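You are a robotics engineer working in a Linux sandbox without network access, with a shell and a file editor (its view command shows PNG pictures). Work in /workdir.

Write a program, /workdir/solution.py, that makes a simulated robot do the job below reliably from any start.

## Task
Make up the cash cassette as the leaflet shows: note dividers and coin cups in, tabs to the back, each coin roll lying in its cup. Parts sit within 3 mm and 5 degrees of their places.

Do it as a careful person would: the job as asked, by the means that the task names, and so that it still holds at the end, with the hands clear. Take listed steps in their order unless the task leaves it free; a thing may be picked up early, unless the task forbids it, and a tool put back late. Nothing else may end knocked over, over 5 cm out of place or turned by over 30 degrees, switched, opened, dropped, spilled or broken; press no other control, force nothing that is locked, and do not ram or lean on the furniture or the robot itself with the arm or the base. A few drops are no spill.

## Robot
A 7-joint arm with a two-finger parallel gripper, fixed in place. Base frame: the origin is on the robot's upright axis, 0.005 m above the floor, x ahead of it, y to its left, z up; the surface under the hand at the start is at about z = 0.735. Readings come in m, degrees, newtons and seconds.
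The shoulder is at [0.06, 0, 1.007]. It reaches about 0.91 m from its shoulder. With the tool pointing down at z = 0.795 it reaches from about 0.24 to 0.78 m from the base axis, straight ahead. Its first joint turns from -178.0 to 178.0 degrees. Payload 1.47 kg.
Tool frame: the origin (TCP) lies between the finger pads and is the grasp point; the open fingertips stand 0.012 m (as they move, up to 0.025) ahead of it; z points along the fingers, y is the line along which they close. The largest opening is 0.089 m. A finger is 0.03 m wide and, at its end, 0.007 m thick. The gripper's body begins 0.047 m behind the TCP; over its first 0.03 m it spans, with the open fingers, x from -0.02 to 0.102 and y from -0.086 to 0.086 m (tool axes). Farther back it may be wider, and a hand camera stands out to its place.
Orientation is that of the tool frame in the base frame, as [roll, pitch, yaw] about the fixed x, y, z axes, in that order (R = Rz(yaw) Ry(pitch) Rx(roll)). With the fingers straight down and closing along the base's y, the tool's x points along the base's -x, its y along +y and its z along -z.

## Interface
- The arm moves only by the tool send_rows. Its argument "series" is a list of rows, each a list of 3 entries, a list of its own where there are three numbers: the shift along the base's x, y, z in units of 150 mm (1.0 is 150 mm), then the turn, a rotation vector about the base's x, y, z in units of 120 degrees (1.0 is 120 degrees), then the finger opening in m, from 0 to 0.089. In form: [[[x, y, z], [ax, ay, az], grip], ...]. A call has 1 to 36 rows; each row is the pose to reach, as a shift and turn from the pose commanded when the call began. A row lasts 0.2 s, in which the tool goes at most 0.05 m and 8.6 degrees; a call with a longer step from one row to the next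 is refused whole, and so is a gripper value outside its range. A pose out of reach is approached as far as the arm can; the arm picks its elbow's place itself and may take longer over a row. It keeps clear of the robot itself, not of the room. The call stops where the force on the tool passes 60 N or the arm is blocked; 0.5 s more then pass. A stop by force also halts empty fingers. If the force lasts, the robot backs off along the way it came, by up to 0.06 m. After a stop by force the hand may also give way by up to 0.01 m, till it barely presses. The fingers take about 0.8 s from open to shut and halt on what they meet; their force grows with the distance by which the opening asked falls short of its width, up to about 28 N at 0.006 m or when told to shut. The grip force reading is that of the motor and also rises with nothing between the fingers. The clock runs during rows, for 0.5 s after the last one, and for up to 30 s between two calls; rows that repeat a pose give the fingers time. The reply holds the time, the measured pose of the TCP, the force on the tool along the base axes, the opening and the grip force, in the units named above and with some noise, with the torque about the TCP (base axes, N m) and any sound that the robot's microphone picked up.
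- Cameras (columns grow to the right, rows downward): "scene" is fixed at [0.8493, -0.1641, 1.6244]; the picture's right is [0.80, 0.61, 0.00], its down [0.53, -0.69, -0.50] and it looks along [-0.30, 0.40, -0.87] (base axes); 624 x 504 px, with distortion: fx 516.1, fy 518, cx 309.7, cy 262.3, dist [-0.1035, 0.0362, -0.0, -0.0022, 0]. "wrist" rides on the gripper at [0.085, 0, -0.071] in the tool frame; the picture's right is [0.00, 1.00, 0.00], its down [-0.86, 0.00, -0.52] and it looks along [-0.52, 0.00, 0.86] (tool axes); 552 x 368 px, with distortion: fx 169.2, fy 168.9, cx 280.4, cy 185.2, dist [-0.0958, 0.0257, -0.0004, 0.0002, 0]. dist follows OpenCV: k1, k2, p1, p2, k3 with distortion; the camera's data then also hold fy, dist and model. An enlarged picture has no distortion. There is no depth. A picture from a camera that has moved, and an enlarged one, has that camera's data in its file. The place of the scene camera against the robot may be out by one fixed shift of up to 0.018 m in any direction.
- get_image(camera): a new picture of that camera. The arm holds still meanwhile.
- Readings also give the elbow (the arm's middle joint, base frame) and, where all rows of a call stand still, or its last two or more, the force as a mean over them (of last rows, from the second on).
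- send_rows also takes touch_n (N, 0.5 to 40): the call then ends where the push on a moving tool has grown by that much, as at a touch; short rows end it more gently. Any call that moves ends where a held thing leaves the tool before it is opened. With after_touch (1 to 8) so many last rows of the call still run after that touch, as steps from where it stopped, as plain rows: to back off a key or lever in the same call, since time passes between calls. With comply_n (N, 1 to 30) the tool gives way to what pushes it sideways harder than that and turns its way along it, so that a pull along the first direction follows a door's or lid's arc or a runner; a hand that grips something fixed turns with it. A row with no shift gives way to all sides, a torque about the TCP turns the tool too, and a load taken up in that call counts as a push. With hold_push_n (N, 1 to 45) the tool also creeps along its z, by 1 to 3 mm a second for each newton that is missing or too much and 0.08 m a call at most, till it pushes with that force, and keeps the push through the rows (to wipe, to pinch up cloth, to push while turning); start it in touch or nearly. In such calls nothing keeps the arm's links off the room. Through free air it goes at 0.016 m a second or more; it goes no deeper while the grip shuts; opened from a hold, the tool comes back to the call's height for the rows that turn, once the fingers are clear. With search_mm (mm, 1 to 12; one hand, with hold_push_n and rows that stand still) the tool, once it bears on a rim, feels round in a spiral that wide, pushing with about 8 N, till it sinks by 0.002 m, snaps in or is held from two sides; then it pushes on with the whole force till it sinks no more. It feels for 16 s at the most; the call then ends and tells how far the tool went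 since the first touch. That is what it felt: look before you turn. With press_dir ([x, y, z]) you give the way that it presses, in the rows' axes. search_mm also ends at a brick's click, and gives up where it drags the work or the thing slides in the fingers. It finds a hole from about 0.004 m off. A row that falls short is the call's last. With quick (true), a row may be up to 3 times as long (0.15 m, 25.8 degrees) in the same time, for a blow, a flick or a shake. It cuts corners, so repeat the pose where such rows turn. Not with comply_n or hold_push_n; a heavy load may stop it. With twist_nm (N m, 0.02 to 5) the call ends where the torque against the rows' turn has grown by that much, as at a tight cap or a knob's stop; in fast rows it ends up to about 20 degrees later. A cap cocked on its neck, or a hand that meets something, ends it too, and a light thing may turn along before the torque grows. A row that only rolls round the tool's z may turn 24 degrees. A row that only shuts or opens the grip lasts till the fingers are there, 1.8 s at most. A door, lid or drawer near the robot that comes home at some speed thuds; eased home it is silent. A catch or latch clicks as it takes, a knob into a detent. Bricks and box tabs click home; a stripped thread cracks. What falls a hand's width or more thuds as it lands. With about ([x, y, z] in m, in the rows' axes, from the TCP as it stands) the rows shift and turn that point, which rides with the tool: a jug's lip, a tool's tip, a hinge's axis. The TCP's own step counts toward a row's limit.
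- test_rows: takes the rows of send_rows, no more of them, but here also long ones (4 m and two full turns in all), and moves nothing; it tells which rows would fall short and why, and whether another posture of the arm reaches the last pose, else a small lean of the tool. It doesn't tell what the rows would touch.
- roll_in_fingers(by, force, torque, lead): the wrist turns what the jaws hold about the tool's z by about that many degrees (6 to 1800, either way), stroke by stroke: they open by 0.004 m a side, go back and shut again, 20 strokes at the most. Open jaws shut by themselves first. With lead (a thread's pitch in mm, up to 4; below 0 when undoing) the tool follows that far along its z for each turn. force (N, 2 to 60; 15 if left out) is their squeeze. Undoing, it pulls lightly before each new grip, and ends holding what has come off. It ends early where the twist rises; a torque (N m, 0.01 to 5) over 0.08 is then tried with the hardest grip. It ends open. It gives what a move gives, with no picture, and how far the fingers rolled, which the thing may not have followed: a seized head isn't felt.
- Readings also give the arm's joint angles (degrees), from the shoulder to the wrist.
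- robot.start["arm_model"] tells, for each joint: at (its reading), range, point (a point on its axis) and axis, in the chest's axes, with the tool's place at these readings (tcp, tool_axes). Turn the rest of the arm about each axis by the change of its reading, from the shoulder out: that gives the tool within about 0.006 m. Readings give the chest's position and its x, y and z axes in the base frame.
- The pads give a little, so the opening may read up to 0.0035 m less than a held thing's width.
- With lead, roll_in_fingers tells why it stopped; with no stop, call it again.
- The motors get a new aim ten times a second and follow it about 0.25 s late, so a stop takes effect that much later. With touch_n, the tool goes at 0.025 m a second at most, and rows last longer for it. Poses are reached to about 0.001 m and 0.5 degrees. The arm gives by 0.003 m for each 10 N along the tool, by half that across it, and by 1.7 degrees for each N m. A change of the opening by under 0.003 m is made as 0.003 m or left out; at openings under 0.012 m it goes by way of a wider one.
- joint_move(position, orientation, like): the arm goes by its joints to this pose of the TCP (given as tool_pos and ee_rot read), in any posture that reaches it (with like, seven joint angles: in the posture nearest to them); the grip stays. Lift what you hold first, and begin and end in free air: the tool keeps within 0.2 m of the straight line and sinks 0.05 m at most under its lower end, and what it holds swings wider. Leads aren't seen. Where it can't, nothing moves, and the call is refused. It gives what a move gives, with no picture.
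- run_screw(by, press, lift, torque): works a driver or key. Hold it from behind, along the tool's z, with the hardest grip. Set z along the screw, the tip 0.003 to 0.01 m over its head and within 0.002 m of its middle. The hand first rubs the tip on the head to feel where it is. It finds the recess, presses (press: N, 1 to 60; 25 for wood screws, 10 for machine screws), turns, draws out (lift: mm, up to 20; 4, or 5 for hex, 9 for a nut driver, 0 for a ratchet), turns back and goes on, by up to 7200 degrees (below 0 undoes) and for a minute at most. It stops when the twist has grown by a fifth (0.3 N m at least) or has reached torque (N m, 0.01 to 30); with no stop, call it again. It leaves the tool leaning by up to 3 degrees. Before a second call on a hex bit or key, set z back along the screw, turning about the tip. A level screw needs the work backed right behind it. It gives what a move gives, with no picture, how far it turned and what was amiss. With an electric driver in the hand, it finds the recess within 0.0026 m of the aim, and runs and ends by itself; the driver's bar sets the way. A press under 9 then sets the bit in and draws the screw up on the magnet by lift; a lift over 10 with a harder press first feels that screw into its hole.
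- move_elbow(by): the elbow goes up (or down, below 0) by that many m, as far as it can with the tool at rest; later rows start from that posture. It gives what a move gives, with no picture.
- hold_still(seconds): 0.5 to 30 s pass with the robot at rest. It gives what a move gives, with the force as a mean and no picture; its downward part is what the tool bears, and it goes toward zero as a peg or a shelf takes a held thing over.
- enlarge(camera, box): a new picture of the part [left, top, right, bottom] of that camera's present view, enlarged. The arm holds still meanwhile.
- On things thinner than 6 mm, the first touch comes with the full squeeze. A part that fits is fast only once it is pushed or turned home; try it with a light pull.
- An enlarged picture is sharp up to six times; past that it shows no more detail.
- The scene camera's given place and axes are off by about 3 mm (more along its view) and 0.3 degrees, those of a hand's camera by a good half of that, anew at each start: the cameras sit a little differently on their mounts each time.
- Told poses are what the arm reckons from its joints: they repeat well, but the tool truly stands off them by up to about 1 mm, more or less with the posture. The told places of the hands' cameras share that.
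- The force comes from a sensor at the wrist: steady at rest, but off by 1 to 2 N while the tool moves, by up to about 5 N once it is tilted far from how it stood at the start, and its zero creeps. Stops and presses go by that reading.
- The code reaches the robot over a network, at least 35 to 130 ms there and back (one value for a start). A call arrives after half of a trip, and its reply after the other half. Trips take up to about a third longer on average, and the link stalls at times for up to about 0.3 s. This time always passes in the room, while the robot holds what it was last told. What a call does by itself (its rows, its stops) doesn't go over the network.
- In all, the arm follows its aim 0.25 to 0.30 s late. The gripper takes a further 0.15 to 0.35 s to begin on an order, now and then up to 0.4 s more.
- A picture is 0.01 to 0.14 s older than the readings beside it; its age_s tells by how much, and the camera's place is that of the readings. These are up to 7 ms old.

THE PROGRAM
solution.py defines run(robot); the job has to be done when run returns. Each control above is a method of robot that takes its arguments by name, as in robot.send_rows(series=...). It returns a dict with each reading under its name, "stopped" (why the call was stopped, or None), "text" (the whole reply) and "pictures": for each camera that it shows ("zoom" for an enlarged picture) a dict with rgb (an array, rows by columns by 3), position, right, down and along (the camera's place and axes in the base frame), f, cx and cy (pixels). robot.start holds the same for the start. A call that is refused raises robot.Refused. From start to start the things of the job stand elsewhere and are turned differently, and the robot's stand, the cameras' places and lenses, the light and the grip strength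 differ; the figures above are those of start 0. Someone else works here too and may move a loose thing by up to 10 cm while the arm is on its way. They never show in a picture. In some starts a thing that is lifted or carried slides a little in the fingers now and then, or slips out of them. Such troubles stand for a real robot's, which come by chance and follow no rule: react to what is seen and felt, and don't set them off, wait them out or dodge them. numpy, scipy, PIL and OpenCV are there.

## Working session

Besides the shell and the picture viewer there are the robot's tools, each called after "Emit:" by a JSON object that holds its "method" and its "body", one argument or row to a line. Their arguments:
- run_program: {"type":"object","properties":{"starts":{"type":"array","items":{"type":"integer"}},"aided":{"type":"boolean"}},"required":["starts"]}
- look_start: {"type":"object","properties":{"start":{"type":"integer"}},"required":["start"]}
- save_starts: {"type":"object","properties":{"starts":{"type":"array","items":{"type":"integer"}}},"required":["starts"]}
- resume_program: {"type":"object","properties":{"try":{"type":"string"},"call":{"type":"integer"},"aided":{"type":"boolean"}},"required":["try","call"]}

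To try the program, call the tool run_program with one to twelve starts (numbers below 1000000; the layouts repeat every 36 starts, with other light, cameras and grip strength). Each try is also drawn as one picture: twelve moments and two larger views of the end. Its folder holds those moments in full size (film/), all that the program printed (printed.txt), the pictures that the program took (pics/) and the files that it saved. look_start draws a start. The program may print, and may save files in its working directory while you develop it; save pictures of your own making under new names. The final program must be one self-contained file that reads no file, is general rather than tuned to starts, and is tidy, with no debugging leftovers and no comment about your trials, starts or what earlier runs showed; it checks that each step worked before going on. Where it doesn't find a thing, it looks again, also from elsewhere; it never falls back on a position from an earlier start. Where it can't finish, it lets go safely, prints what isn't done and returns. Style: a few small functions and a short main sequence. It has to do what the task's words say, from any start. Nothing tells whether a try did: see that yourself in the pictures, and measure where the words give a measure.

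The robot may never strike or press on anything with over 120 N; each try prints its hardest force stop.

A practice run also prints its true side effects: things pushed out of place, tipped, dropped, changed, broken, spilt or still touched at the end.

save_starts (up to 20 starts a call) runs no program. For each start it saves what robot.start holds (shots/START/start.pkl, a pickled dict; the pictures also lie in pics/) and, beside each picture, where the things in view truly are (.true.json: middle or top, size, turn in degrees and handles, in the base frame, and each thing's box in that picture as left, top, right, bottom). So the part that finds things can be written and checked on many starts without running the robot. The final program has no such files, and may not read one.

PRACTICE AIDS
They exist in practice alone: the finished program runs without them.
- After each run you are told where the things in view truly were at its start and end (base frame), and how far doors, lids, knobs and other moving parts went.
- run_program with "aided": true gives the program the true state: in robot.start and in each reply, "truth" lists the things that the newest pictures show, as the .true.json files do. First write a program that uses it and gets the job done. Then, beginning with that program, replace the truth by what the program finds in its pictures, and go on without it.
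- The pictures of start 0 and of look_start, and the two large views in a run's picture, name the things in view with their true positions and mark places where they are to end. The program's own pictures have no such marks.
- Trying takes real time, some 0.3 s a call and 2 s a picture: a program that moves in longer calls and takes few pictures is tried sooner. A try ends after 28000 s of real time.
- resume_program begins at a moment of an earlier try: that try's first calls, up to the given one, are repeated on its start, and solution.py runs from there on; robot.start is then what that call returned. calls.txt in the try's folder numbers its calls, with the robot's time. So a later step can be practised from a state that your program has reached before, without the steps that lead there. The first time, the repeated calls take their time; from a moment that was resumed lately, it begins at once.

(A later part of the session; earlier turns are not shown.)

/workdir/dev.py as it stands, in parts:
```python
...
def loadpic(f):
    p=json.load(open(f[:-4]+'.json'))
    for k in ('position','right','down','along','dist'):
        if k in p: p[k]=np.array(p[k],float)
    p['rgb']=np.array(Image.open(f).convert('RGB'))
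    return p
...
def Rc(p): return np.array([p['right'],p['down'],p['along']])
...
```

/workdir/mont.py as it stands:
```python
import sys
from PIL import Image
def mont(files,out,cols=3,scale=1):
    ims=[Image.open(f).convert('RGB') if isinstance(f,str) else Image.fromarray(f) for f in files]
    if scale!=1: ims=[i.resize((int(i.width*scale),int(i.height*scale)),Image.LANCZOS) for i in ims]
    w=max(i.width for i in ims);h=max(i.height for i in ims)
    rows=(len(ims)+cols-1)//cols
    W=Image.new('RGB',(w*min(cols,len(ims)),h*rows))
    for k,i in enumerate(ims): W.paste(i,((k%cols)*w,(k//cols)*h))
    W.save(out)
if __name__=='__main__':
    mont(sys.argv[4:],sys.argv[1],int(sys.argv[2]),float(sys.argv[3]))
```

Emit:
{"method": "run_program", "body": {
  "starts": [7],
  "aided": true
}}

```text
start 7: the program ran to its end; ended at 66 s after 49 calls; force stops 0; side effects: none; picture: runs/005_start7/film.png
truly, at the start (base frame, m): cash cassette middle [0.48, 0.482, 0.777], turned -33.0 degrees; two euro coin cup middle [0.277, 0.665, 0.773], turned -29.0 degrees; two euro coin roll middle [0.362, 0.338, 0.761], turned -37.0 degrees; one euro coin cup middle [0.649, 0.251, 0.773], turned -36.0 degrees; one euro coin roll middle [0.49, 0.228, 0.76], turned -49.0 degrees; fifty cent coin cup middle [0.812, 0.358, 0.773], turned -27.0 degrees; fifty cent coin roll middle [0.2, 0.427, 0.76], turned -33.0 degrees; twenty cent coin cup middle [0.086, 0.548, 0.773], turned -45.0 degrees; twenty cent coin roll middle [0.444, 0.27, 0.759], turned -42.0 degrees; ten cent coin cup middle [0.227, 0.722, 0.773], turned -37.0 degrees; ten cent coin roll middle [0.537, 0.183, 0.758], turned -32.0 degrees; five cent coin cup middle [0.201, 0.552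, 0.773], turned -31.0 degrees; five cent coin roll middle [0.318, 0.37, 0.759], turned -39.0 degrees; two cent coin cup middle [0.723, 0.361, 0.773], turned -32.0 degrees; two cent coin roll middle [0.397, 0.299, 0.757], turned -29.0 degrees; one cent coin cup middle [0.715, 0.188, 0.773], turned -36.0 degrees
truly, at the end (base frame, m): cash cassette middle [0.48, 0.482, 0.777], turned -33.0 degrees; two euro coin cup middle [0.277, 0.665, 0.773], turned -29.0 degrees; two euro coin roll middle [0.362, 0.338, 0.761], turned -37.0 degrees; one euro coin cup middle [0.65, 0.25, 0.773], turned -36.0 degrees; one euro coin roll middle [0.49, 0.228, 0.76], turned -49.0 degrees; fifty cent coin cup middle [0.812, 0.358, 0.773], turned -27.0 degrees; fifty cent coin roll middle [0.2, 0.427, 0.76], turned -33.0 degrees; twenty cent coin cup middle [0.086, 0.548, 0.773], turned -45.0 degrees; twenty cent coin roll middle [0.444, 0.27, 0.759], turned -42.0 degrees; ten cent coin cup middle [0.227, 0.722, 0.773], turned -37.0 degrees; ten cent coin roll middle [0.537, 0.183, 0.758], turned -32.0 degrees; five cent coin cup middle [0.201, 0.552, 0.773], turned -31.0 degrees; five cent coin roll middle [0.318, 0.37, 0.759], turned -39.0 degrees; two cent coin cup middle [0.723, 0.361, 0.773], turned -32.0 degrees; two cent coin roll middle [0.397, 0.299, 0.757], turned -29.0 degrees; one cent coin cup middle [0.715, 0.188, 0.773], turned -36.0 degrees
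```

```bash
cd /workdir && grep -v '^$' runs/005_start7/printed.txt | cut -c1-220 | head -60; python3 - <<'EOF'
import pickle
from mont import mont
L=pickle.load(open('runs/005_start7/log.pkl','rb'))
mont([p['rgb'] for p in L if p['cam']=='scene'][:6],'v/a.png',3)
mont([p['rgb'] for p in L if p['cam']=='scene'][6:],'v/b.png',3)
mont([p['rgb'] for p in L if p['cam']!='scene'][1:],'v/c.png',3)
EOF
```

```text
go [0.3513 0.2838 1.0424] err [ 0.2 -0.3 -0.4] [ 0.21 -0.04 -0.25] None [37.4, -35.9, 3.5, 147.9, 16.7, 38.8, -26.4] [0.0, -0.4, -0.3] 0.089 3.9 []
go [0.65 0.2  1.1 ] err [ 0.7 -0.1 -0.4] [0.03 0.06 0.15] None [54.3, 23.4, -21.3, 121.9, 47.1, -57.7, 20.9] [-0.2, 0.3, -0.2] 0.089 7.0 []
go [0.65 0.2  1.1 ] err [ 0.4 -0.2 -0.4] [-0.07  0.07  0.05] None [54.3, 23.4, -21.3, 121.9, 47.1, -57.7, 20.9] [-0.7, 0.1, -0.6] 0.089 7.8 []
go [0.65 0.2  1.1 ] err [ 0.4 -0.2 -0.3] [-0.07  0.07  0.05] None [54.3, 23.3, -21.3, 121.9, 47.1, -57.7, 20.9] [-0.5, 0.0, -0.6] 0.0461 9.4 []
go [0.65 0.2  1.1 ] err [ 0.4 -0.2 -0.3] [-0.07  0.07  0.05] None [54.3, 23.3, -21.3, 121.9, 47.1, -57.7, 20.9] [-0.5, 0.1, -0.7] 0.0253 10.6 []
go [0.65 0.2  1.1 ] err [ 0.4 -0.2 -0.3] [-0.07  0.07  0.05] None [54.3, 23.4, -21.3, 121.9, 47.1, -57.7, 20.9] [-0.5, 0.1, -0.6] 0.0 12.0 []
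go [0.65 0.2  1.1 ] err [ 0.3 -0.3  0. ] [0.04 0.15 0.06] None [67.8, 26.0, -37.3, 123.2, 46.9, -53.5, -63.0] [-1.1, 0.2, -0.5] 0.0 15.0 []
go [0.65 0.2  1.1 ] err [ 0.2 -0.3 -0.1] [0.04 0.15 0.06] None [67.8, 26.0, -37.2, 123.2, 46.9, -53.5, -63.0] [-0.8, 0.3, -0.2] 0.0301 16.5 []
go [0.7443 0.1108 0.914 ] err [0.5 0.5 0.3] [0.22 0.16 0.15] None [-32.2, 45.1, 48.4, 86.3, -9.7, 41.4, -50.0] [-0.3, -0.5, -0.3] 0.0301 19.2 []
go [0.7443 0.1108 0.814 ] err [-0.4 -0.2  0.1] [0.05 0.07 0.05] None [-29.7, 53.2, 43.5, 89.5, -12.5, 30.7, -52.1] [0.1, -0.3, -0.3] 0.0301 20.5 []
go [0.7443 0.1108 0.814 ] err [-0.5 -0.2 -0.1] [0.05 0.07 0.05] None [-29.7, 53.2, 43.5, 89.5, -12.5, 30.7, -52.1] [-0.3, -0.3, -0.2] 0.0045 21.9 []
go [0.7443 0.1108 0.914 ] err [-0.3 -0.1  0.1] [0.05 0.07 0.05] None [-32.8, 45.2, 48.9, 86.7, -10.6, 41.2, -49.4] [0.6, 0.1, -0.5] 0.0045 23.4 []
go [0.65 0.2  1.1 ] err [ 0.4 -0.2 -0.2] [-0.16  0.09 -0.01] None [84.3, 34.7, -58.4, 125.5, 44.5, -46.0, -50.1] [-0.6, 0.0, -0.8] 0.0045 27.0 []
go [0.65 0.2  1.1 ] err [0.6 0.1 0.7] [0.09 0.08 0.25] None [54.4, 1.8, -33.6, 130.1, 9.2, -18.5, 38.3] [-0.5, 0.5, -0.6] 0.0045 30.9 []
go [0.7443 0.1108 0.914 ] err [ 0.3 -0.5 -0.4] [ 0.08 -0.05 -0.2 ] None [-41.7, 56.6, 65.7, 85.4, -34.2, 45.9, -36.3] [-0.6, -0.2, -0.1] 0.0045 35.1 []
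go [0.7443 0.1108 0.834 ] err [ 0.4 -0.7 -0.3] [ 0.08 -0.05 -0.3 ] None [-39.7, 61.8, 59.6, 87.9, -37.2, 37.5, -36.9] [-0.2, 0.0, -0.4] 0.0045 36.8 []
go [0.7443 0.1108 0.814 ] err [-0.1  0.1  0.1] [0.14 0.22 0.05] None [-38.8, 63.6, 58.3, 87.5, -37.6, 36.3, -37.6] [-1.8, 0.4, -0.3] 0.0045 38.9 []
go [0.7443 0.1108 0.814 ] err [0.5 0.2 0.3] [-0.09 -0.14 -0.1 ] None [-38.7, 63.2, 58.0, 87.8, -37.9, 35.7, -37.3] [-0.2, -0.2, -0.6] 0.0694 40.5 []
go [0.7443 0.1108 0.914 ] err [ 0.4 -0.4  0.1] [-0.18 -0.09 -0.1 ] None [-41.4, 56.1, 65.3, 85.3, -33.6, 45.8, -36.6] [0.0, 0.1, -0.8] 0.0694 41.6 []
go [0.649 0.251 0.91 ] err [0.4 0.6 0.2] [-0.1  -0.14  0.3 ] None [-36.7, 42.8, 64.5, 107.3, -37.4, 29.6, -13.3] [0.0, -0.2, -0.2] 0.0694 43.3 []
go [0.649 0.251 0.79 ] err [ 0.4 -0.1 -0.6] [-0.05 -0.07  0.25] None [-26.8, 51.7, 48.6, 107.5, -47.8, 16.2, -8.3] [0.2, -0.3, -0.6] 0.0694 44.6 []
go [0.649 0.251 0.79 ] err [0.3 0.1 0.3] [ 0.03 -0.13  0.25] None [-26.9, 51.6, 48.7, 107.5, -47.8, 16.2, -8.3] [0.1, -0.3, 0.4] 0.0493 46.0 []
go [0.649 0.251 0.94 ] err [-0.4 -0.3 -0.2] [-0.08  0.06  0.1 ] None [-38.6, 40.5, 67.6, 106.2, -33.8, 32.9, -14.7] [-0.2, -0.7, -0.9] 0.0493 47.4 []
go [0.65 0.2  1.1 ] err [0.4 0.  0.2] [-0.07  0.01 -0.07] None [-8.2, 1.6, 35.5, 124.5, -133.9, 46.7, 93.5] [-0.2, 0.1, -1.0] 0.0493 50.1 []
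go [0.65 0.2  1.1 ] err [ 0.   0.7 -1.2] [-0.02 -0.1   0.02] None [-28.5, 4.7, 42.4, 108.0, -136.2, -2.5, 176.5] [-0.4, -0.1, -1.0] 0.0493 53.9 []
go [0.65 0.2  1.1 ] err [-0.5 -0.3 -0.1] [0.26 0.04 0.08] None [-27.1, 26.2, 68.0, 125.6, -141.3, 91.8, 174.4] [-0.4, 0.3, -0.6] 0.0493 56.8 []
go [0.649 0.251 0.91 ] err [0.6 0.  0.3] [-0.15 -0.21 -0.05] None [14.2, 48.1, -0.4, 57.4, -155.1, -52.3, 128.5] [-0.2, -0.1, -0.6] 0.0493 60.5 []
go [0.649 0.251 0.8  ] err [ 0.6  0.3 -0.3] [-0.02 -0.2  -0.1 ] None [12.0, 53.7, 1.7, 66.9, -150.0, -38.9, 118.6] [0.0, -0.1, -1.3] 0.0493 61.8 []
go [0.649 0.251 0.78 ] err [ 0.1  0.1 10.2] [-0.02 -0.2  -0.2 ] stopped in row 1: the force on the tool changed by as much as was asked; the commanded pose now lies on the row's line, as far along as the tool got [11.8, 
clock: 63.3
tool_pos: [0.6491, 0.2511, 0.7902]
ee_rot: [179.8, -31.1, 53.9]
contact_force: [-0.3, -0.3, 0.0]
ft_torque: [0.11, -0.06, 0.0]
gripper_width: 0.0493
gripper_force: 22.4
joint angles: [11.8, 54.4, 1.7, 67.6, -148.9, -37.9, 117.2]
elbow: [0.3231, 0.057, 1.1352]
joints allow a turn about the tool's z of: [80.0, -310.0]
chest position: [0.0, 0.0001, 1.0072]
chest axes: [[1.0, 0.0, 0.0], [0.0, 1.0, 0.0], [0.0, 0.0, 1.0]]
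stopped in row 1: the force on the tool changed by as much as was asked; the commanded pose now lies on the row's line, as far along as the tool got
go [0.6491 0.2511 0.7902] err [ 0.1 -0.7 -0.1] [0. 0. 0.] None [11.7, 54.4, 1.7, 67.6, -148.9, -37.9, 117.1] [0.1, -0.5, -0.4] 0.0704 64.5 []
go [0.649 0.251 0.89 ] err [ 0.3 -0.2 -1. ] [0. 0. 0.] None [16.3, 48.4, -5.5, 61.1, -148.5, -50.0, 123.4] [0.3, -0.2, -0.8] 0.0704 66.4 []
```

View /workdir/v/a.png

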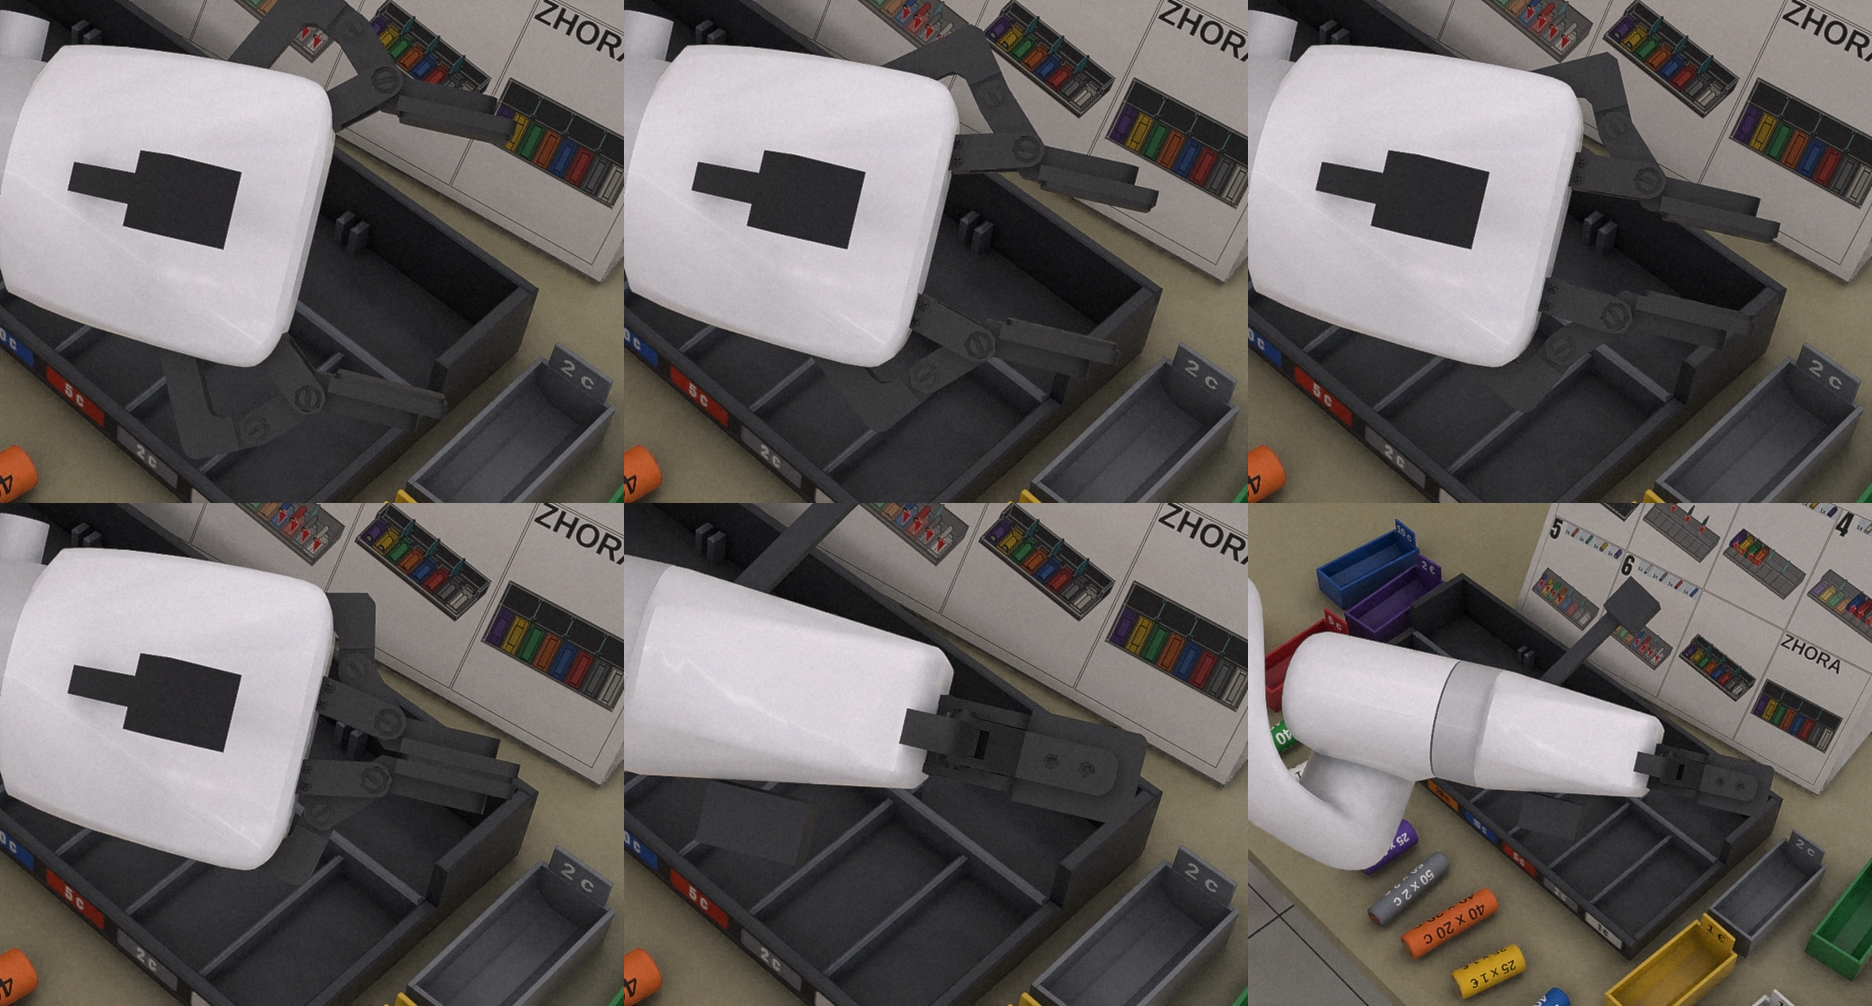

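View /workdir/v/b.png

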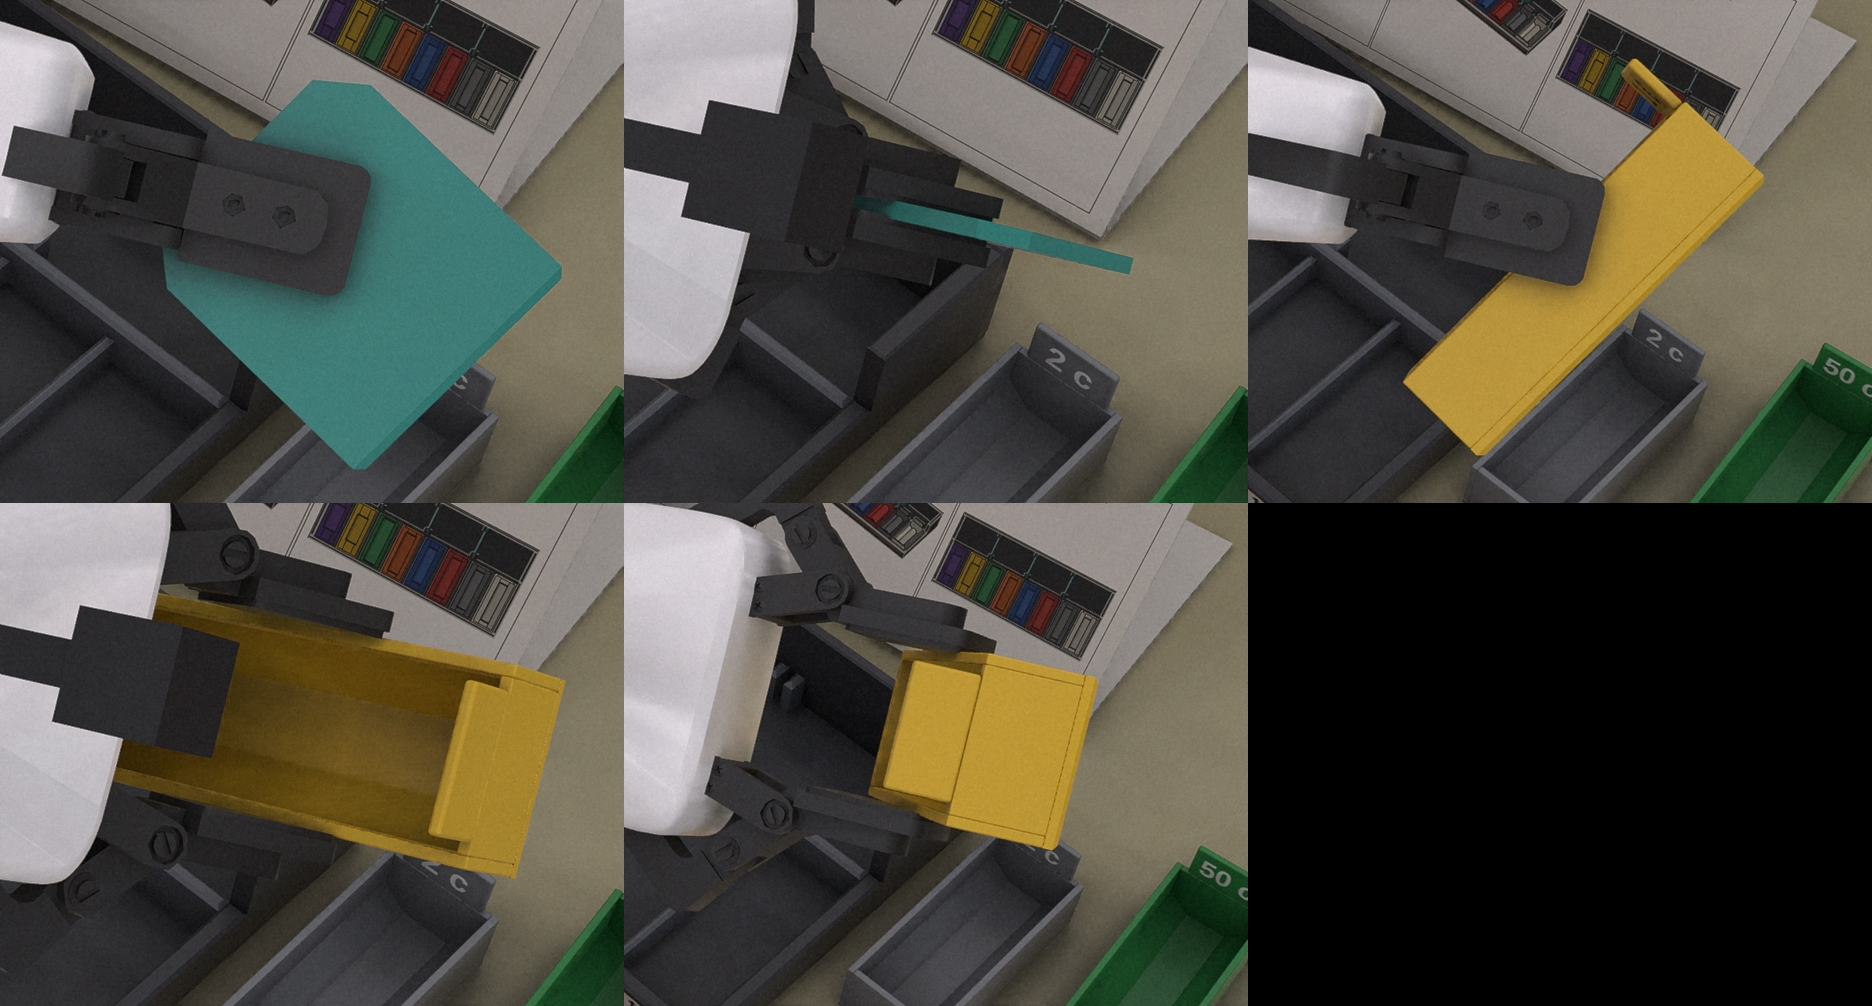

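View /workdir/v/c.png

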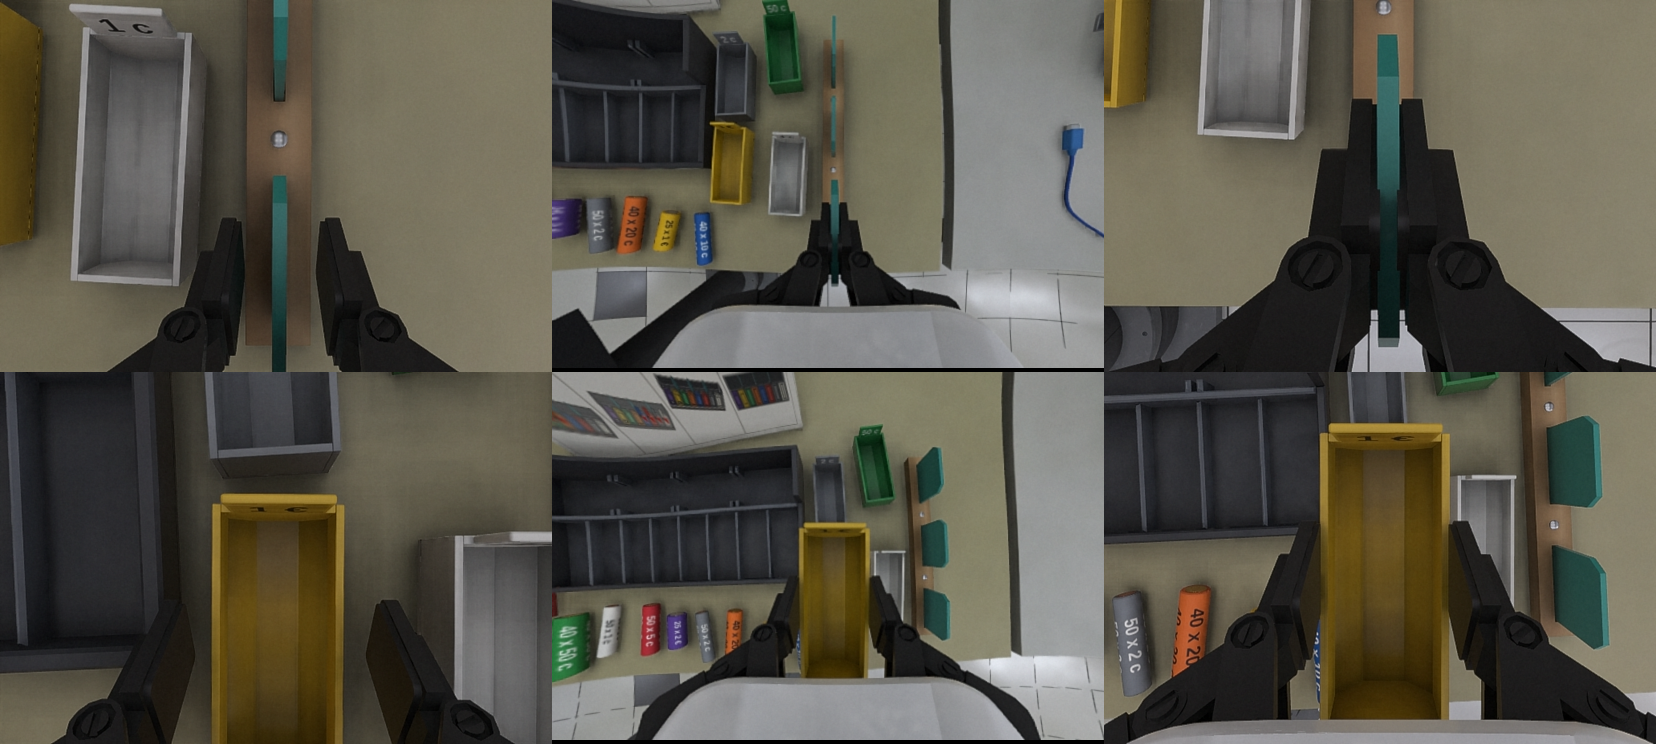

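```bash
cd /workdir && cat > shapefit.py <<'EOF'
"""offline: fit shape parameters over many views"""
import numpy as np,cv2,pickle
from scipy.spatial.transform import Rotation as Rot
from mont import mont
def poly(pts,closed=False):
    pts=list(pts);return [(a,b) for a,b in zip(pts,pts[1:]+(pts[:1] if closed else []))]
def rect(u0,u1,v0,v1,h): return poly([(u0,v0,h),(u1,v0,h),(u1,v1,h),(u0,v1,h)],True)
def hidden(P,C,boxes,eps=0.3):
    if not len(boxes): return np.zeros(len(P),bool)
    B=np.array(boxes,float).reshape(-1,3,2);B=np.sort(B,2);lo=B[:,:,0]+eps;hi=B[:,:,1]-eps
    d=(C-P)[:,None,:];d=np.where(abs(d)<1e-9,1e-9,d)
    a=(lo-P[:,None])/d;b=(hi-P[:,None])/d
    t0=np.minimum(a,b).max(2);t1=np.maximum(a,b).min(2)
    return ((t0<t1)&(t1>0)&(t0<1)).any(1)
def hand_boxes(g):
    g=g*500;out=[(-25,25,-60,60,-200,-45)]
    for s in(-1,1): out+=[(-18,18,s*(g-3),s*(g+16),-35,28),(-15,15,s*(g-3),s*(g+45),-70,-15)]
    return out
class Fit:
    def __init__(s,pics,shape,par,sig,step=3.0,hand=True):
        s.pics=pics;s.shape=shape;s.par=dict(par);s.sig=dict(sig);s.hand=hand
        for c,t,r in(('wrist',1.5,.15),('scene',10,.3)):
            for k in range(6):
                s.par.setdefault(f'{c}{k}',0);s.sig.setdefault(f'{c}{k}',t if k<3 else r)
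        E=np.array(shape(s.par)[0],float);n=np.maximum(1,(np.linalg.norm(E[:,1]-E[:,0],axis=1)/step).astype(int))
        s.idx=np.repeat(np.arange(len(E)),n);s.t=np.concatenate([(np.arange(k)+.5)/k for k in n])[:,None]
        s.img=[cv2.GaussianBlur(p['rgb'].astype(np.float32),(0,0),0.7) for p in pics]
    def cam(s,p,q):
        c=p['cam'];R=np.array([p['right'],p['down'],p['along']]);e=np.array([q[f'{c}{k}'] for k in range(6)])
        return p['position']*1000+R.T@e[:3],Rot.from_rotvec(e[3:],degrees=True).as_matrix()@R
    def pose(s,p,q):
        R=Rot.from_euler('xyz',[q.get('rx',0),q.get('ry',0),q['yaw']],degrees=True).as_matrix()*q['s'];t=np.array([q['x'],q['y'],q['z']])
        if p.get('held'): return p['tool_R']@R,p['tool_R']@t+p['tool_p']*1000
        return R,t
    def px(s,p,q,E=None):
        if E is None: E=np.array(s.shape(q)[0],float)
        E=E[s.idx];P=E[:,0]+(E[:,1]-E[:,0])*s.t;D=E[:,1]-E[:,0];D/=np.linalg.norm(D,axis=1,keepdims=True)+1e-9
        R,t=s.pose(p,q);C,Rc=s.cam(p,q)
        f=lambda P:(lambda c:c[:,:2]/c[:,2:]*p['f']+[p['cx'],p['cy']])((P@R.T+t-C)@Rc.T)
        a=f(P);d=f(P+D*.1)-a;L=np.linalg.norm(d,axis=1,keepdims=True);d/=L+1e-12
        return a,np.c_[-d[:,1],d[:,0]],P
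    def vis(s,p):
        a,n,P=s.px(p,s.par);R,t=s.pose(p,s.par);C,Rc=s.cam(p,s.par);H,W=p['rgb'].shape[:2]
        ok=~hidden(P,np.linalg.solve(R,C-t),s.shape(s.par)[1])&(a[:,0]>4)&(a[:,1]>4)&(a[:,0]<W-5)&(a[:,1]<H-5)&((P@R.T+t-C)@Rc[2]>10)
        if s.hand and 'tool_R' in p: ok&=~hidden((P@R.T+t-p['tool_p']*1000)@p['tool_R'],(C-p['tool_p']*1000)@p['tool_R'],hand_boxes(p['grip']))
        return a,n,ok
    def step(s,rng,thr=1.2):
        keys=[k for k in s.sig if s.sig[k]>0];A=[];b=[];s.res=[]
        if not hasattr(s,'p0'): s.p0=dict(s.par)
        Es={k:np.array(s.shape({**s.par,k:s.par[k]+s.sig[k]*.01})[0],float) for k in keys}
        for p,img in zip(s.pics,s.img):
            a,n,ok=s.vis(p);o=np.arange(-rng-1,rng+1.01,.5)
            if not ok.any(): s.res.append((a,n,ok,ok,0*a[:,0]));continue
            m=(a[:,None]+n[:,None]*o[:,None]).astype(np.float32)
            pr=cv2.remap(img,m[...,0],m[...,1],cv2.INTER_CUBIC,borderMode=cv2.BORDER_REPLICATE)
            g=np.linalg.norm(pr[:,2:]-pr[:,:-2],axis=2)/1.73;o=o[1:-1]
            pk=(g[:,1:-1]>=g[:,2:])&(g[:,1:-1]>g[:,:-2])&(g[:,1:-1]>thr)
            sc=pk*np.sqrt(g[:,1:-1])*np.exp(-(o[1:-1]/rng*1.5)**2);j=sc.argmax(1)+1;i=np.arange(len(j))
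            r=o[j]+.25*(g[i,j-1]-g[i,j+1])/np.minimum(g[i,j-1]-2*g[i,j]+g[i,j+1],-1e-6)
            good=ok&(sc.max(1)>0);w=np.minimum(1,g[i,j]/5)/np.sqrt(1+(r/(rng/4))**2)/.7
            J=np.stack([((s.px(p,{**s.par,k:s.par[k]+s.sig[k]*.01},Es[k])[0]-a)*n).sum(1)*100 for k in keys],1)
            A.append((J*w[:,None])[good]);b.append((r*w)[good]);s.res.append((a,n,ok,good,r))
        A.append(np.eye(len(keys)));b.append([(s.p0[k]-s.par[k])/s.sig[k] for k in keys])
        A=np.vstack(A);d=np.linalg.lstsq(A,np.concatenate(b),rcond=None)[0];cov=np.sqrt(np.diag(np.linalg.inv(A.T@A)))
        s.sd={k:c*s.sig[k] for k,c in zip(keys,cov)}
        for k,v in zip(keys,d): s.par[k]+=v*s.sig[k]
    def report(s):
        print(' '.join(f'{k}={s.par[k]:.{4 if k=="s" else 2}f}({s.sd[k]:.2f})' for k in s.sd))
        print([(int(g.sum()),int(ok.sum()),round(float(np.median(abs(r[g]))),2) if g.any() else 0) for a,n,ok,g,r in s.res])
    def draw(s,out,which,cols=2,k=1.7,gamma=.6):
        ims=[]
        for i in which:
            p=s.pics[i];a,n,ok=s.vis(p);im=(255*(cv2.resize(p['rgb'],None,fx=k,fy=k,interpolation=cv2.INTER_CUBIC)/255)**gamma).astype(np.uint8)
            for x in (a[ok]+.5)*k-.5: cv2.circle(im,(int(x[0]*16),int(x[1]*16)),10,(255,0,0),-1,cv2.LINE_AA,4)
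            ims.append(im)
        mont(ims,out,cols)
EOF
cat > fitcas.py <<'EOF'
from shapefit import *
import dev,glob
def cassette(q):
    U,V,w,H,h,fl=210,q['V'],q['w'],q['H'],q['h'],q['fl'];vs=q['vs'];m0,m1,hm,hr,P=q['m0'],q['m1'],q['hm'],q['hr'],q['P'];hf=q['hf']
    E=rect(-U,U,-V,V,0)+poly([(-U,vs,H),(-U,V,H),(U,V,H),(U,vs,H)])+poly([(-U+w,vs,H),(-U+w,V-q['wb'],H),(U-w,V-q['wb'],H),(U-w,vs,H)])
    E+=[((-U,-V,hf),(U,-V,hf)),((-U+w,-V+q['wf'],hf),(U-w,-V+q['wf'],hf))]
    B=[(-U,U,-V,V,0,fl),(-U,U,V-q['wb'],V,0,H),(-U,U,-V,-V+q['wf'],0,hf),(-U,U,m0,m1,0,hm)]
    for s in(-1,1):
        E+=[((s*U,-V,h),(s*U,vs,h)),((s*(U-w),-V+w,h),(s*(U-w),m0,h)),((s*U,-V,0),(s*U,-V,h)),((s*U,V,0),(s*U,V,H)),((s*U,vs,h),(s*U,vs,H)),((s*(U-w),vs,h),(s*(U-w),vs,H))]
        B+=[(s*U,s*(U-w),-V,V,0,h),(s*U,s*(U-w),vs,V,0,H)]
    E+=[((-U+w,m,hm),(U-w,m,hm)) for m in(m0,m1)]
    for k in range(-3,4):
        B+=[(k*P-q['r'],k*P+q['r'],-V,m0,0,hr)]
        E+=[((k*P+s*q['r'],-V+w+2,hr),(k*P+s*q['r'],m0-2,hr)) for s in(-1,1)]
    for k in(-1,0,1):
        for s in(-1,1):
            a,b=k*q['G']+s*q['g0'],k*q['G']+s*q['g1']
            for v0,v1 in((m1,m1+q['gl']),(V-q['wb'],V-q['wb']-q['gl'])):
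                B+=[(a,b,v0,v1,0,q['gh'])];E+=poly([(a,v0,q['gh']),(a,v1,q['gh']),(b,v1,q['gh']),(b,v0,q['gh'])])
    return E,B
if __name__=='__main__':
    L=pickle.load(open('runs/004_start7/log.pkl','rb'))[2:7]+[pickle.load(open('runs/005_start7/log.pkl','rb'))[i] for i in(12,14)]
    for i in(6,7,8):
        p=dev.loadpic(f'runs/003_start7/pics/00{i}_zoom.png');p['cam']='scene';L.append(p)
    sh=dict(V=97,w=8,wb=8,wf=8,H=55,h=23,hf=23,fl=4,vs=25,m0=19,m1=25,hm=23,hr=17,P=51,r=2,G=102,g0=2.5,g1=7.5,gl=10,gh=23)
    par=dict(x=480,y=482,z=747.3,yaw=-33,s=1.0714,**sh)
    F=Fit(L[:7],cassette,par,dict(x=.5,y=.5,z=.4,yaw=.5,s=.002))
    for r in(6,5,4,3,3):F.step(r)
    F.report()
    F.sig.update({k:2 for k in sh})
    for r in(5,5,4,4,3,3,2,2):F.step(r)
    F.report();F.draw('v/a.png',[1,2,3,4])
    pickle.dump(F.par,open('v/cas.pkl','wb'))
EOF
python3 fitcas.py
```

```text
x=480.91(0.43) y=482.51(0.42) z=747.26(0.39) yaw=-33.18(0.01) s=1.0680(0.00) wrist0=-0.21(0.43) wrist1=-0.42(0.42) wrist2=-0.07(0.39) wrist3=0.09(0.01) wrist4=-0.26(0.01) wrist5=0.07(0.01) scene0=0.00(10.00) scene1=0.00(10.00) scene2=0.00(10.00) scene3=0.00(0.30) scene4=0.00(0.30) scene5=0.00(0.30)
[(1531, 1531, 0.37), (809, 854, 0.55), (275, 275, 0.49), (857, 864, 0.39), (196, 231, 0.58), (169, 169, 0.32), (558, 559, 0.27)]
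x=480.35(0.44) y=482.12(0.43) z=747.45(0.39) yaw=-33.18(0.01) s=1.0688(0.00) wrist0=-0.48(0.45) wrist1=0.22(0.43) wrist2=1.77(0.45) wrist3=0.05(0.01) wrist4=-0.25(0.01) wrist5=0.07(0.01) scene0=0.00(10.00) scene1=0.00(10.00) scene2=0.00(10.00) scene3=0.00(0.30) scene4=0.00(0.30) scene5=0.00(0.30) V=97.00(0.05) w=8.09(0.05) wb=5.99(0.03) wf=8.03(0.05) H=52.50(0.26) h=21.53(0.23) hf=20.37(0.30) fl=4.00(2.00) vs=25.26(0.08) m0=19.27(0.05) m1=25.26(0.05) hm=21.30(0.25) hr=15.27(0.22) P=50.98(0.01) r=1.98(0.01) G=102.05(0.04) g0=2.32(0.05) g1=7.40(0.05) gl=9.95(0.08) gh=20.84(0.25)
[(1524, 1525, 0.17), (858, 858, 0.36), (279, 279, 0.24), (869, 869, 0.19), (235, 235, 0.18), (166, 168, 0.14), (548, 559, 0.27)]
```

View /workdir/v/a.png

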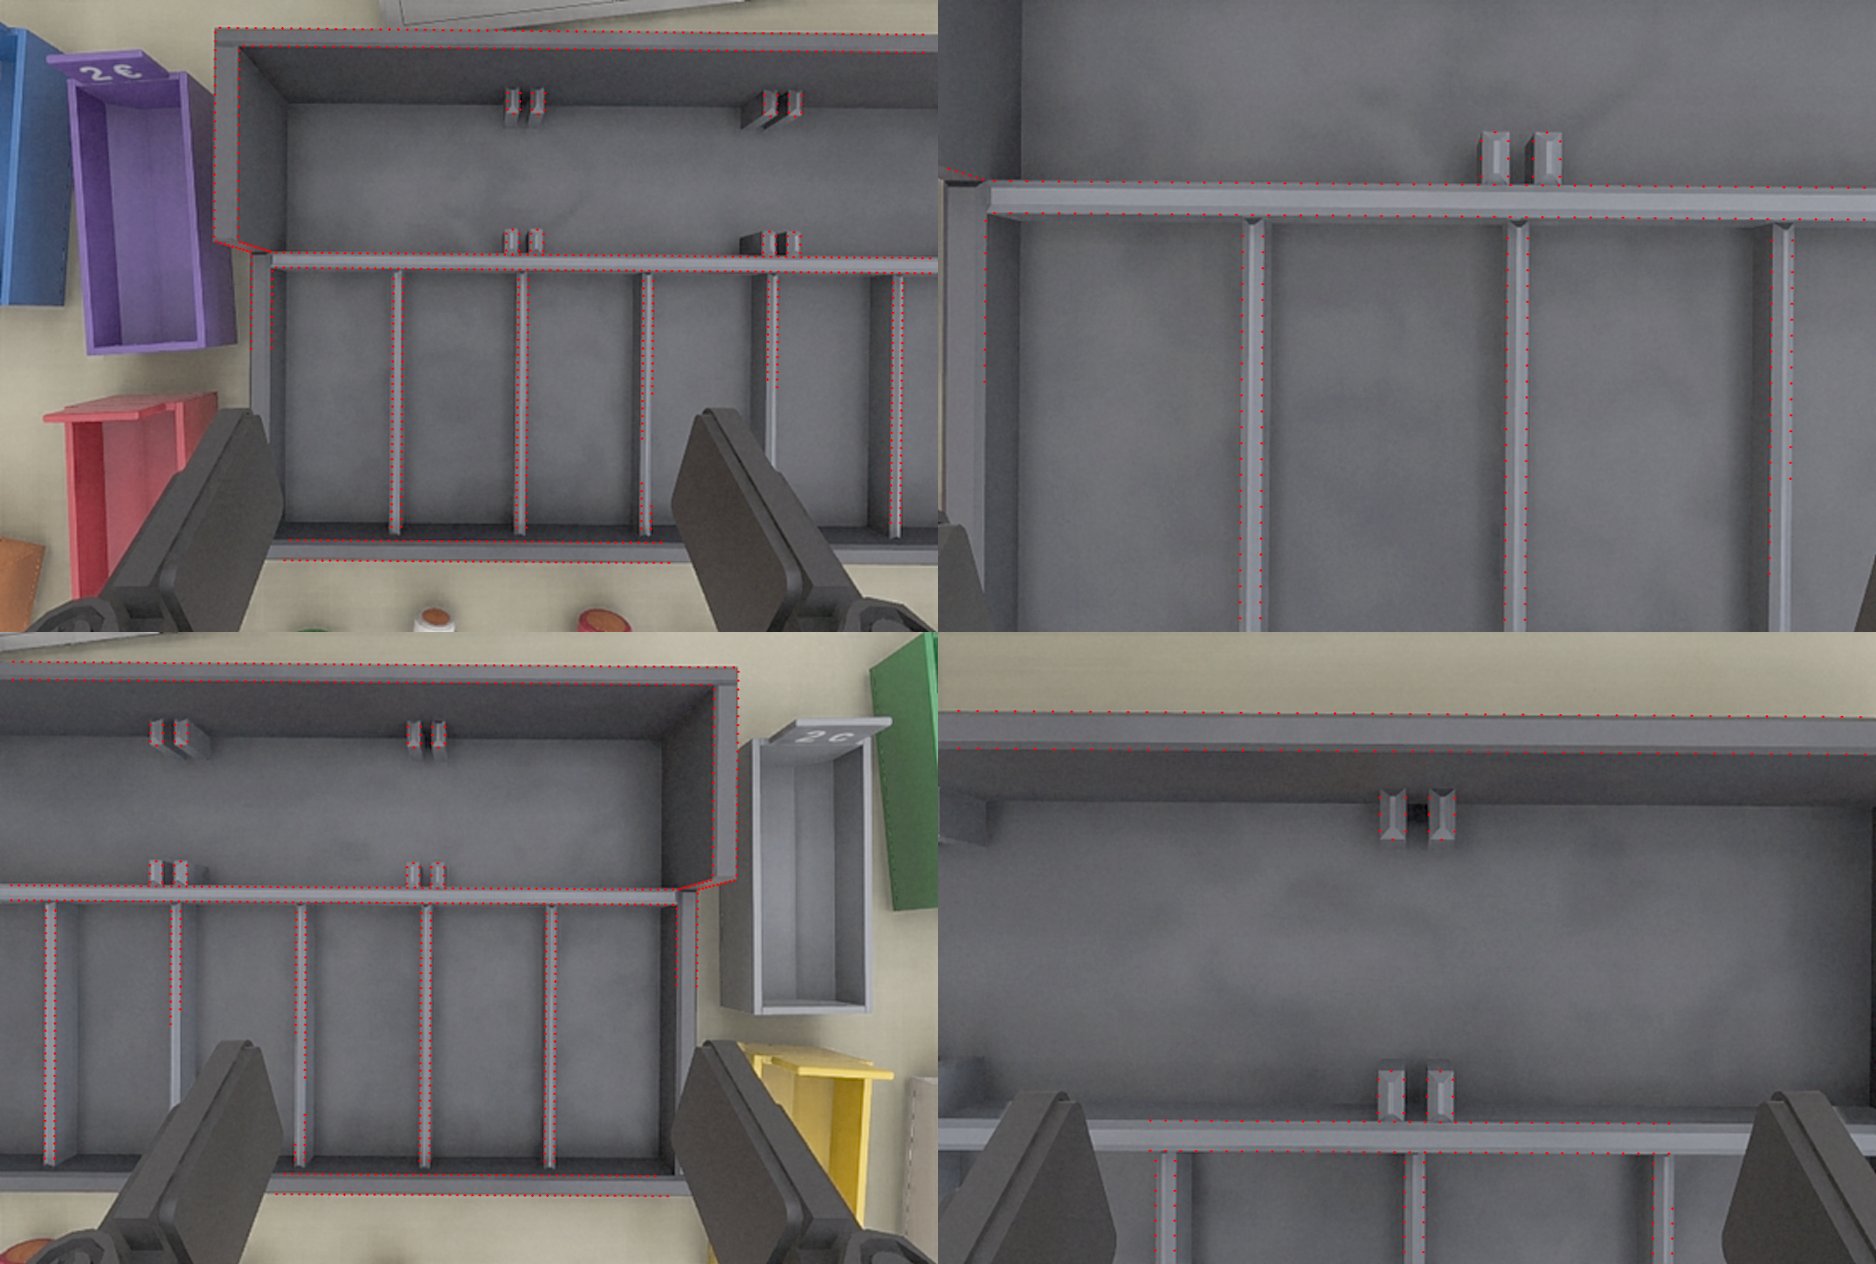

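```bash
cd /workdir && python3 - <<'EOF'
import re
s=open('shapefit.py').read()
s=s.replace("""        return p['position']*1000+R.T@e[:3],""","""        i=[k for k,x in enumerate(s.pics) if x is p][0];n=np.array([q.get(f'n{i}_{k}',0) for k in range(3)])
        return p['position']*1000+n+R.T@e[:3],""")
s=s.replace("for k in s.sd))","for k in s.sd if '_' not in k and s.sd[k]<.98*s.sig[k]))")
open('shapefit.py','w').write(s)
EOF
cat > fit2.py <<'EOF'
from fitcas import *
def cas2(q):
    E,B=cassette(q);fl=q['fl']
    E+=rect(-202,202,25,91,fl)
    for k in range(8): E+=rect(-202+51*k,-155+51*k,-89,19,fl)
    return E,B
L=pickle.load(open('runs/004_start7/log.pkl','rb'))[2:7]+[pickle.load(open('runs/005_start7/log.pkl','rb'))[i] for i in(12,14)]
S=[]
for i in(6,7,8):
    p=dev.loadpic(f'runs/003_start7/pics/00{i}_zoom.png');p['cam']='scene';S.append(p)
par=pickle.load(open('v/cas.pkl','rb'))
for k in('H','h','hf','hm','hr','gh'): par[k]+=1.5
par['wrist2']-=1.5
F=Fit(S,cas2,par,{})
for r in(25,20,15,12,10,8,6,4,3):F.step(r)
F.report()
sh='V w wb wf H h hf fl vs m0 m1 hm hr P r G g0 g1 gl gh'.split()
F=Fit(L+S,cas2,F.par,dict(x=.5,y=.5,z=.4,yaw=.5,s=.002,**{k:2 for k in sh},**{f'n{i}_{k}':.4 for i in range(7) for k in range(3)}),step=5)
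for r in(5,4,4,3,3,3,2,2):F.step(r)
F.report();F.draw('v/a.png',[8,9],k=1.5)
pickle.dump(F.par,open('v/cas2.pkl','wb'))
EOF
python3 fit2.py
```

```text
scene0=6.38(0.31) scene1=-1.04(0.41) scene2=5.99(0.20) scene3=0.24(0.02) scene4=0.35(0.02) scene5=0.07(0.01)
[(2308, 2378, 0.45), (1193, 1249, 0.51), (1014, 1057, 0.59)]Traceback (most recent call last):
  File "/workdir/fit2.py", line 19, in <module>
    for r in(5,4,4,3,3,3,2,2):F.step(r)
                              ~~~~~~^^^
  File "/workdir/shapefit.py", line 51, in step
    Es={k:np.array(s.shape({**s.par,k:s.par[k]+s.sig[k]*.01})[0],float) for k in keys}
                                      ~~~~~^^^
KeyError: 'n0_0'
```

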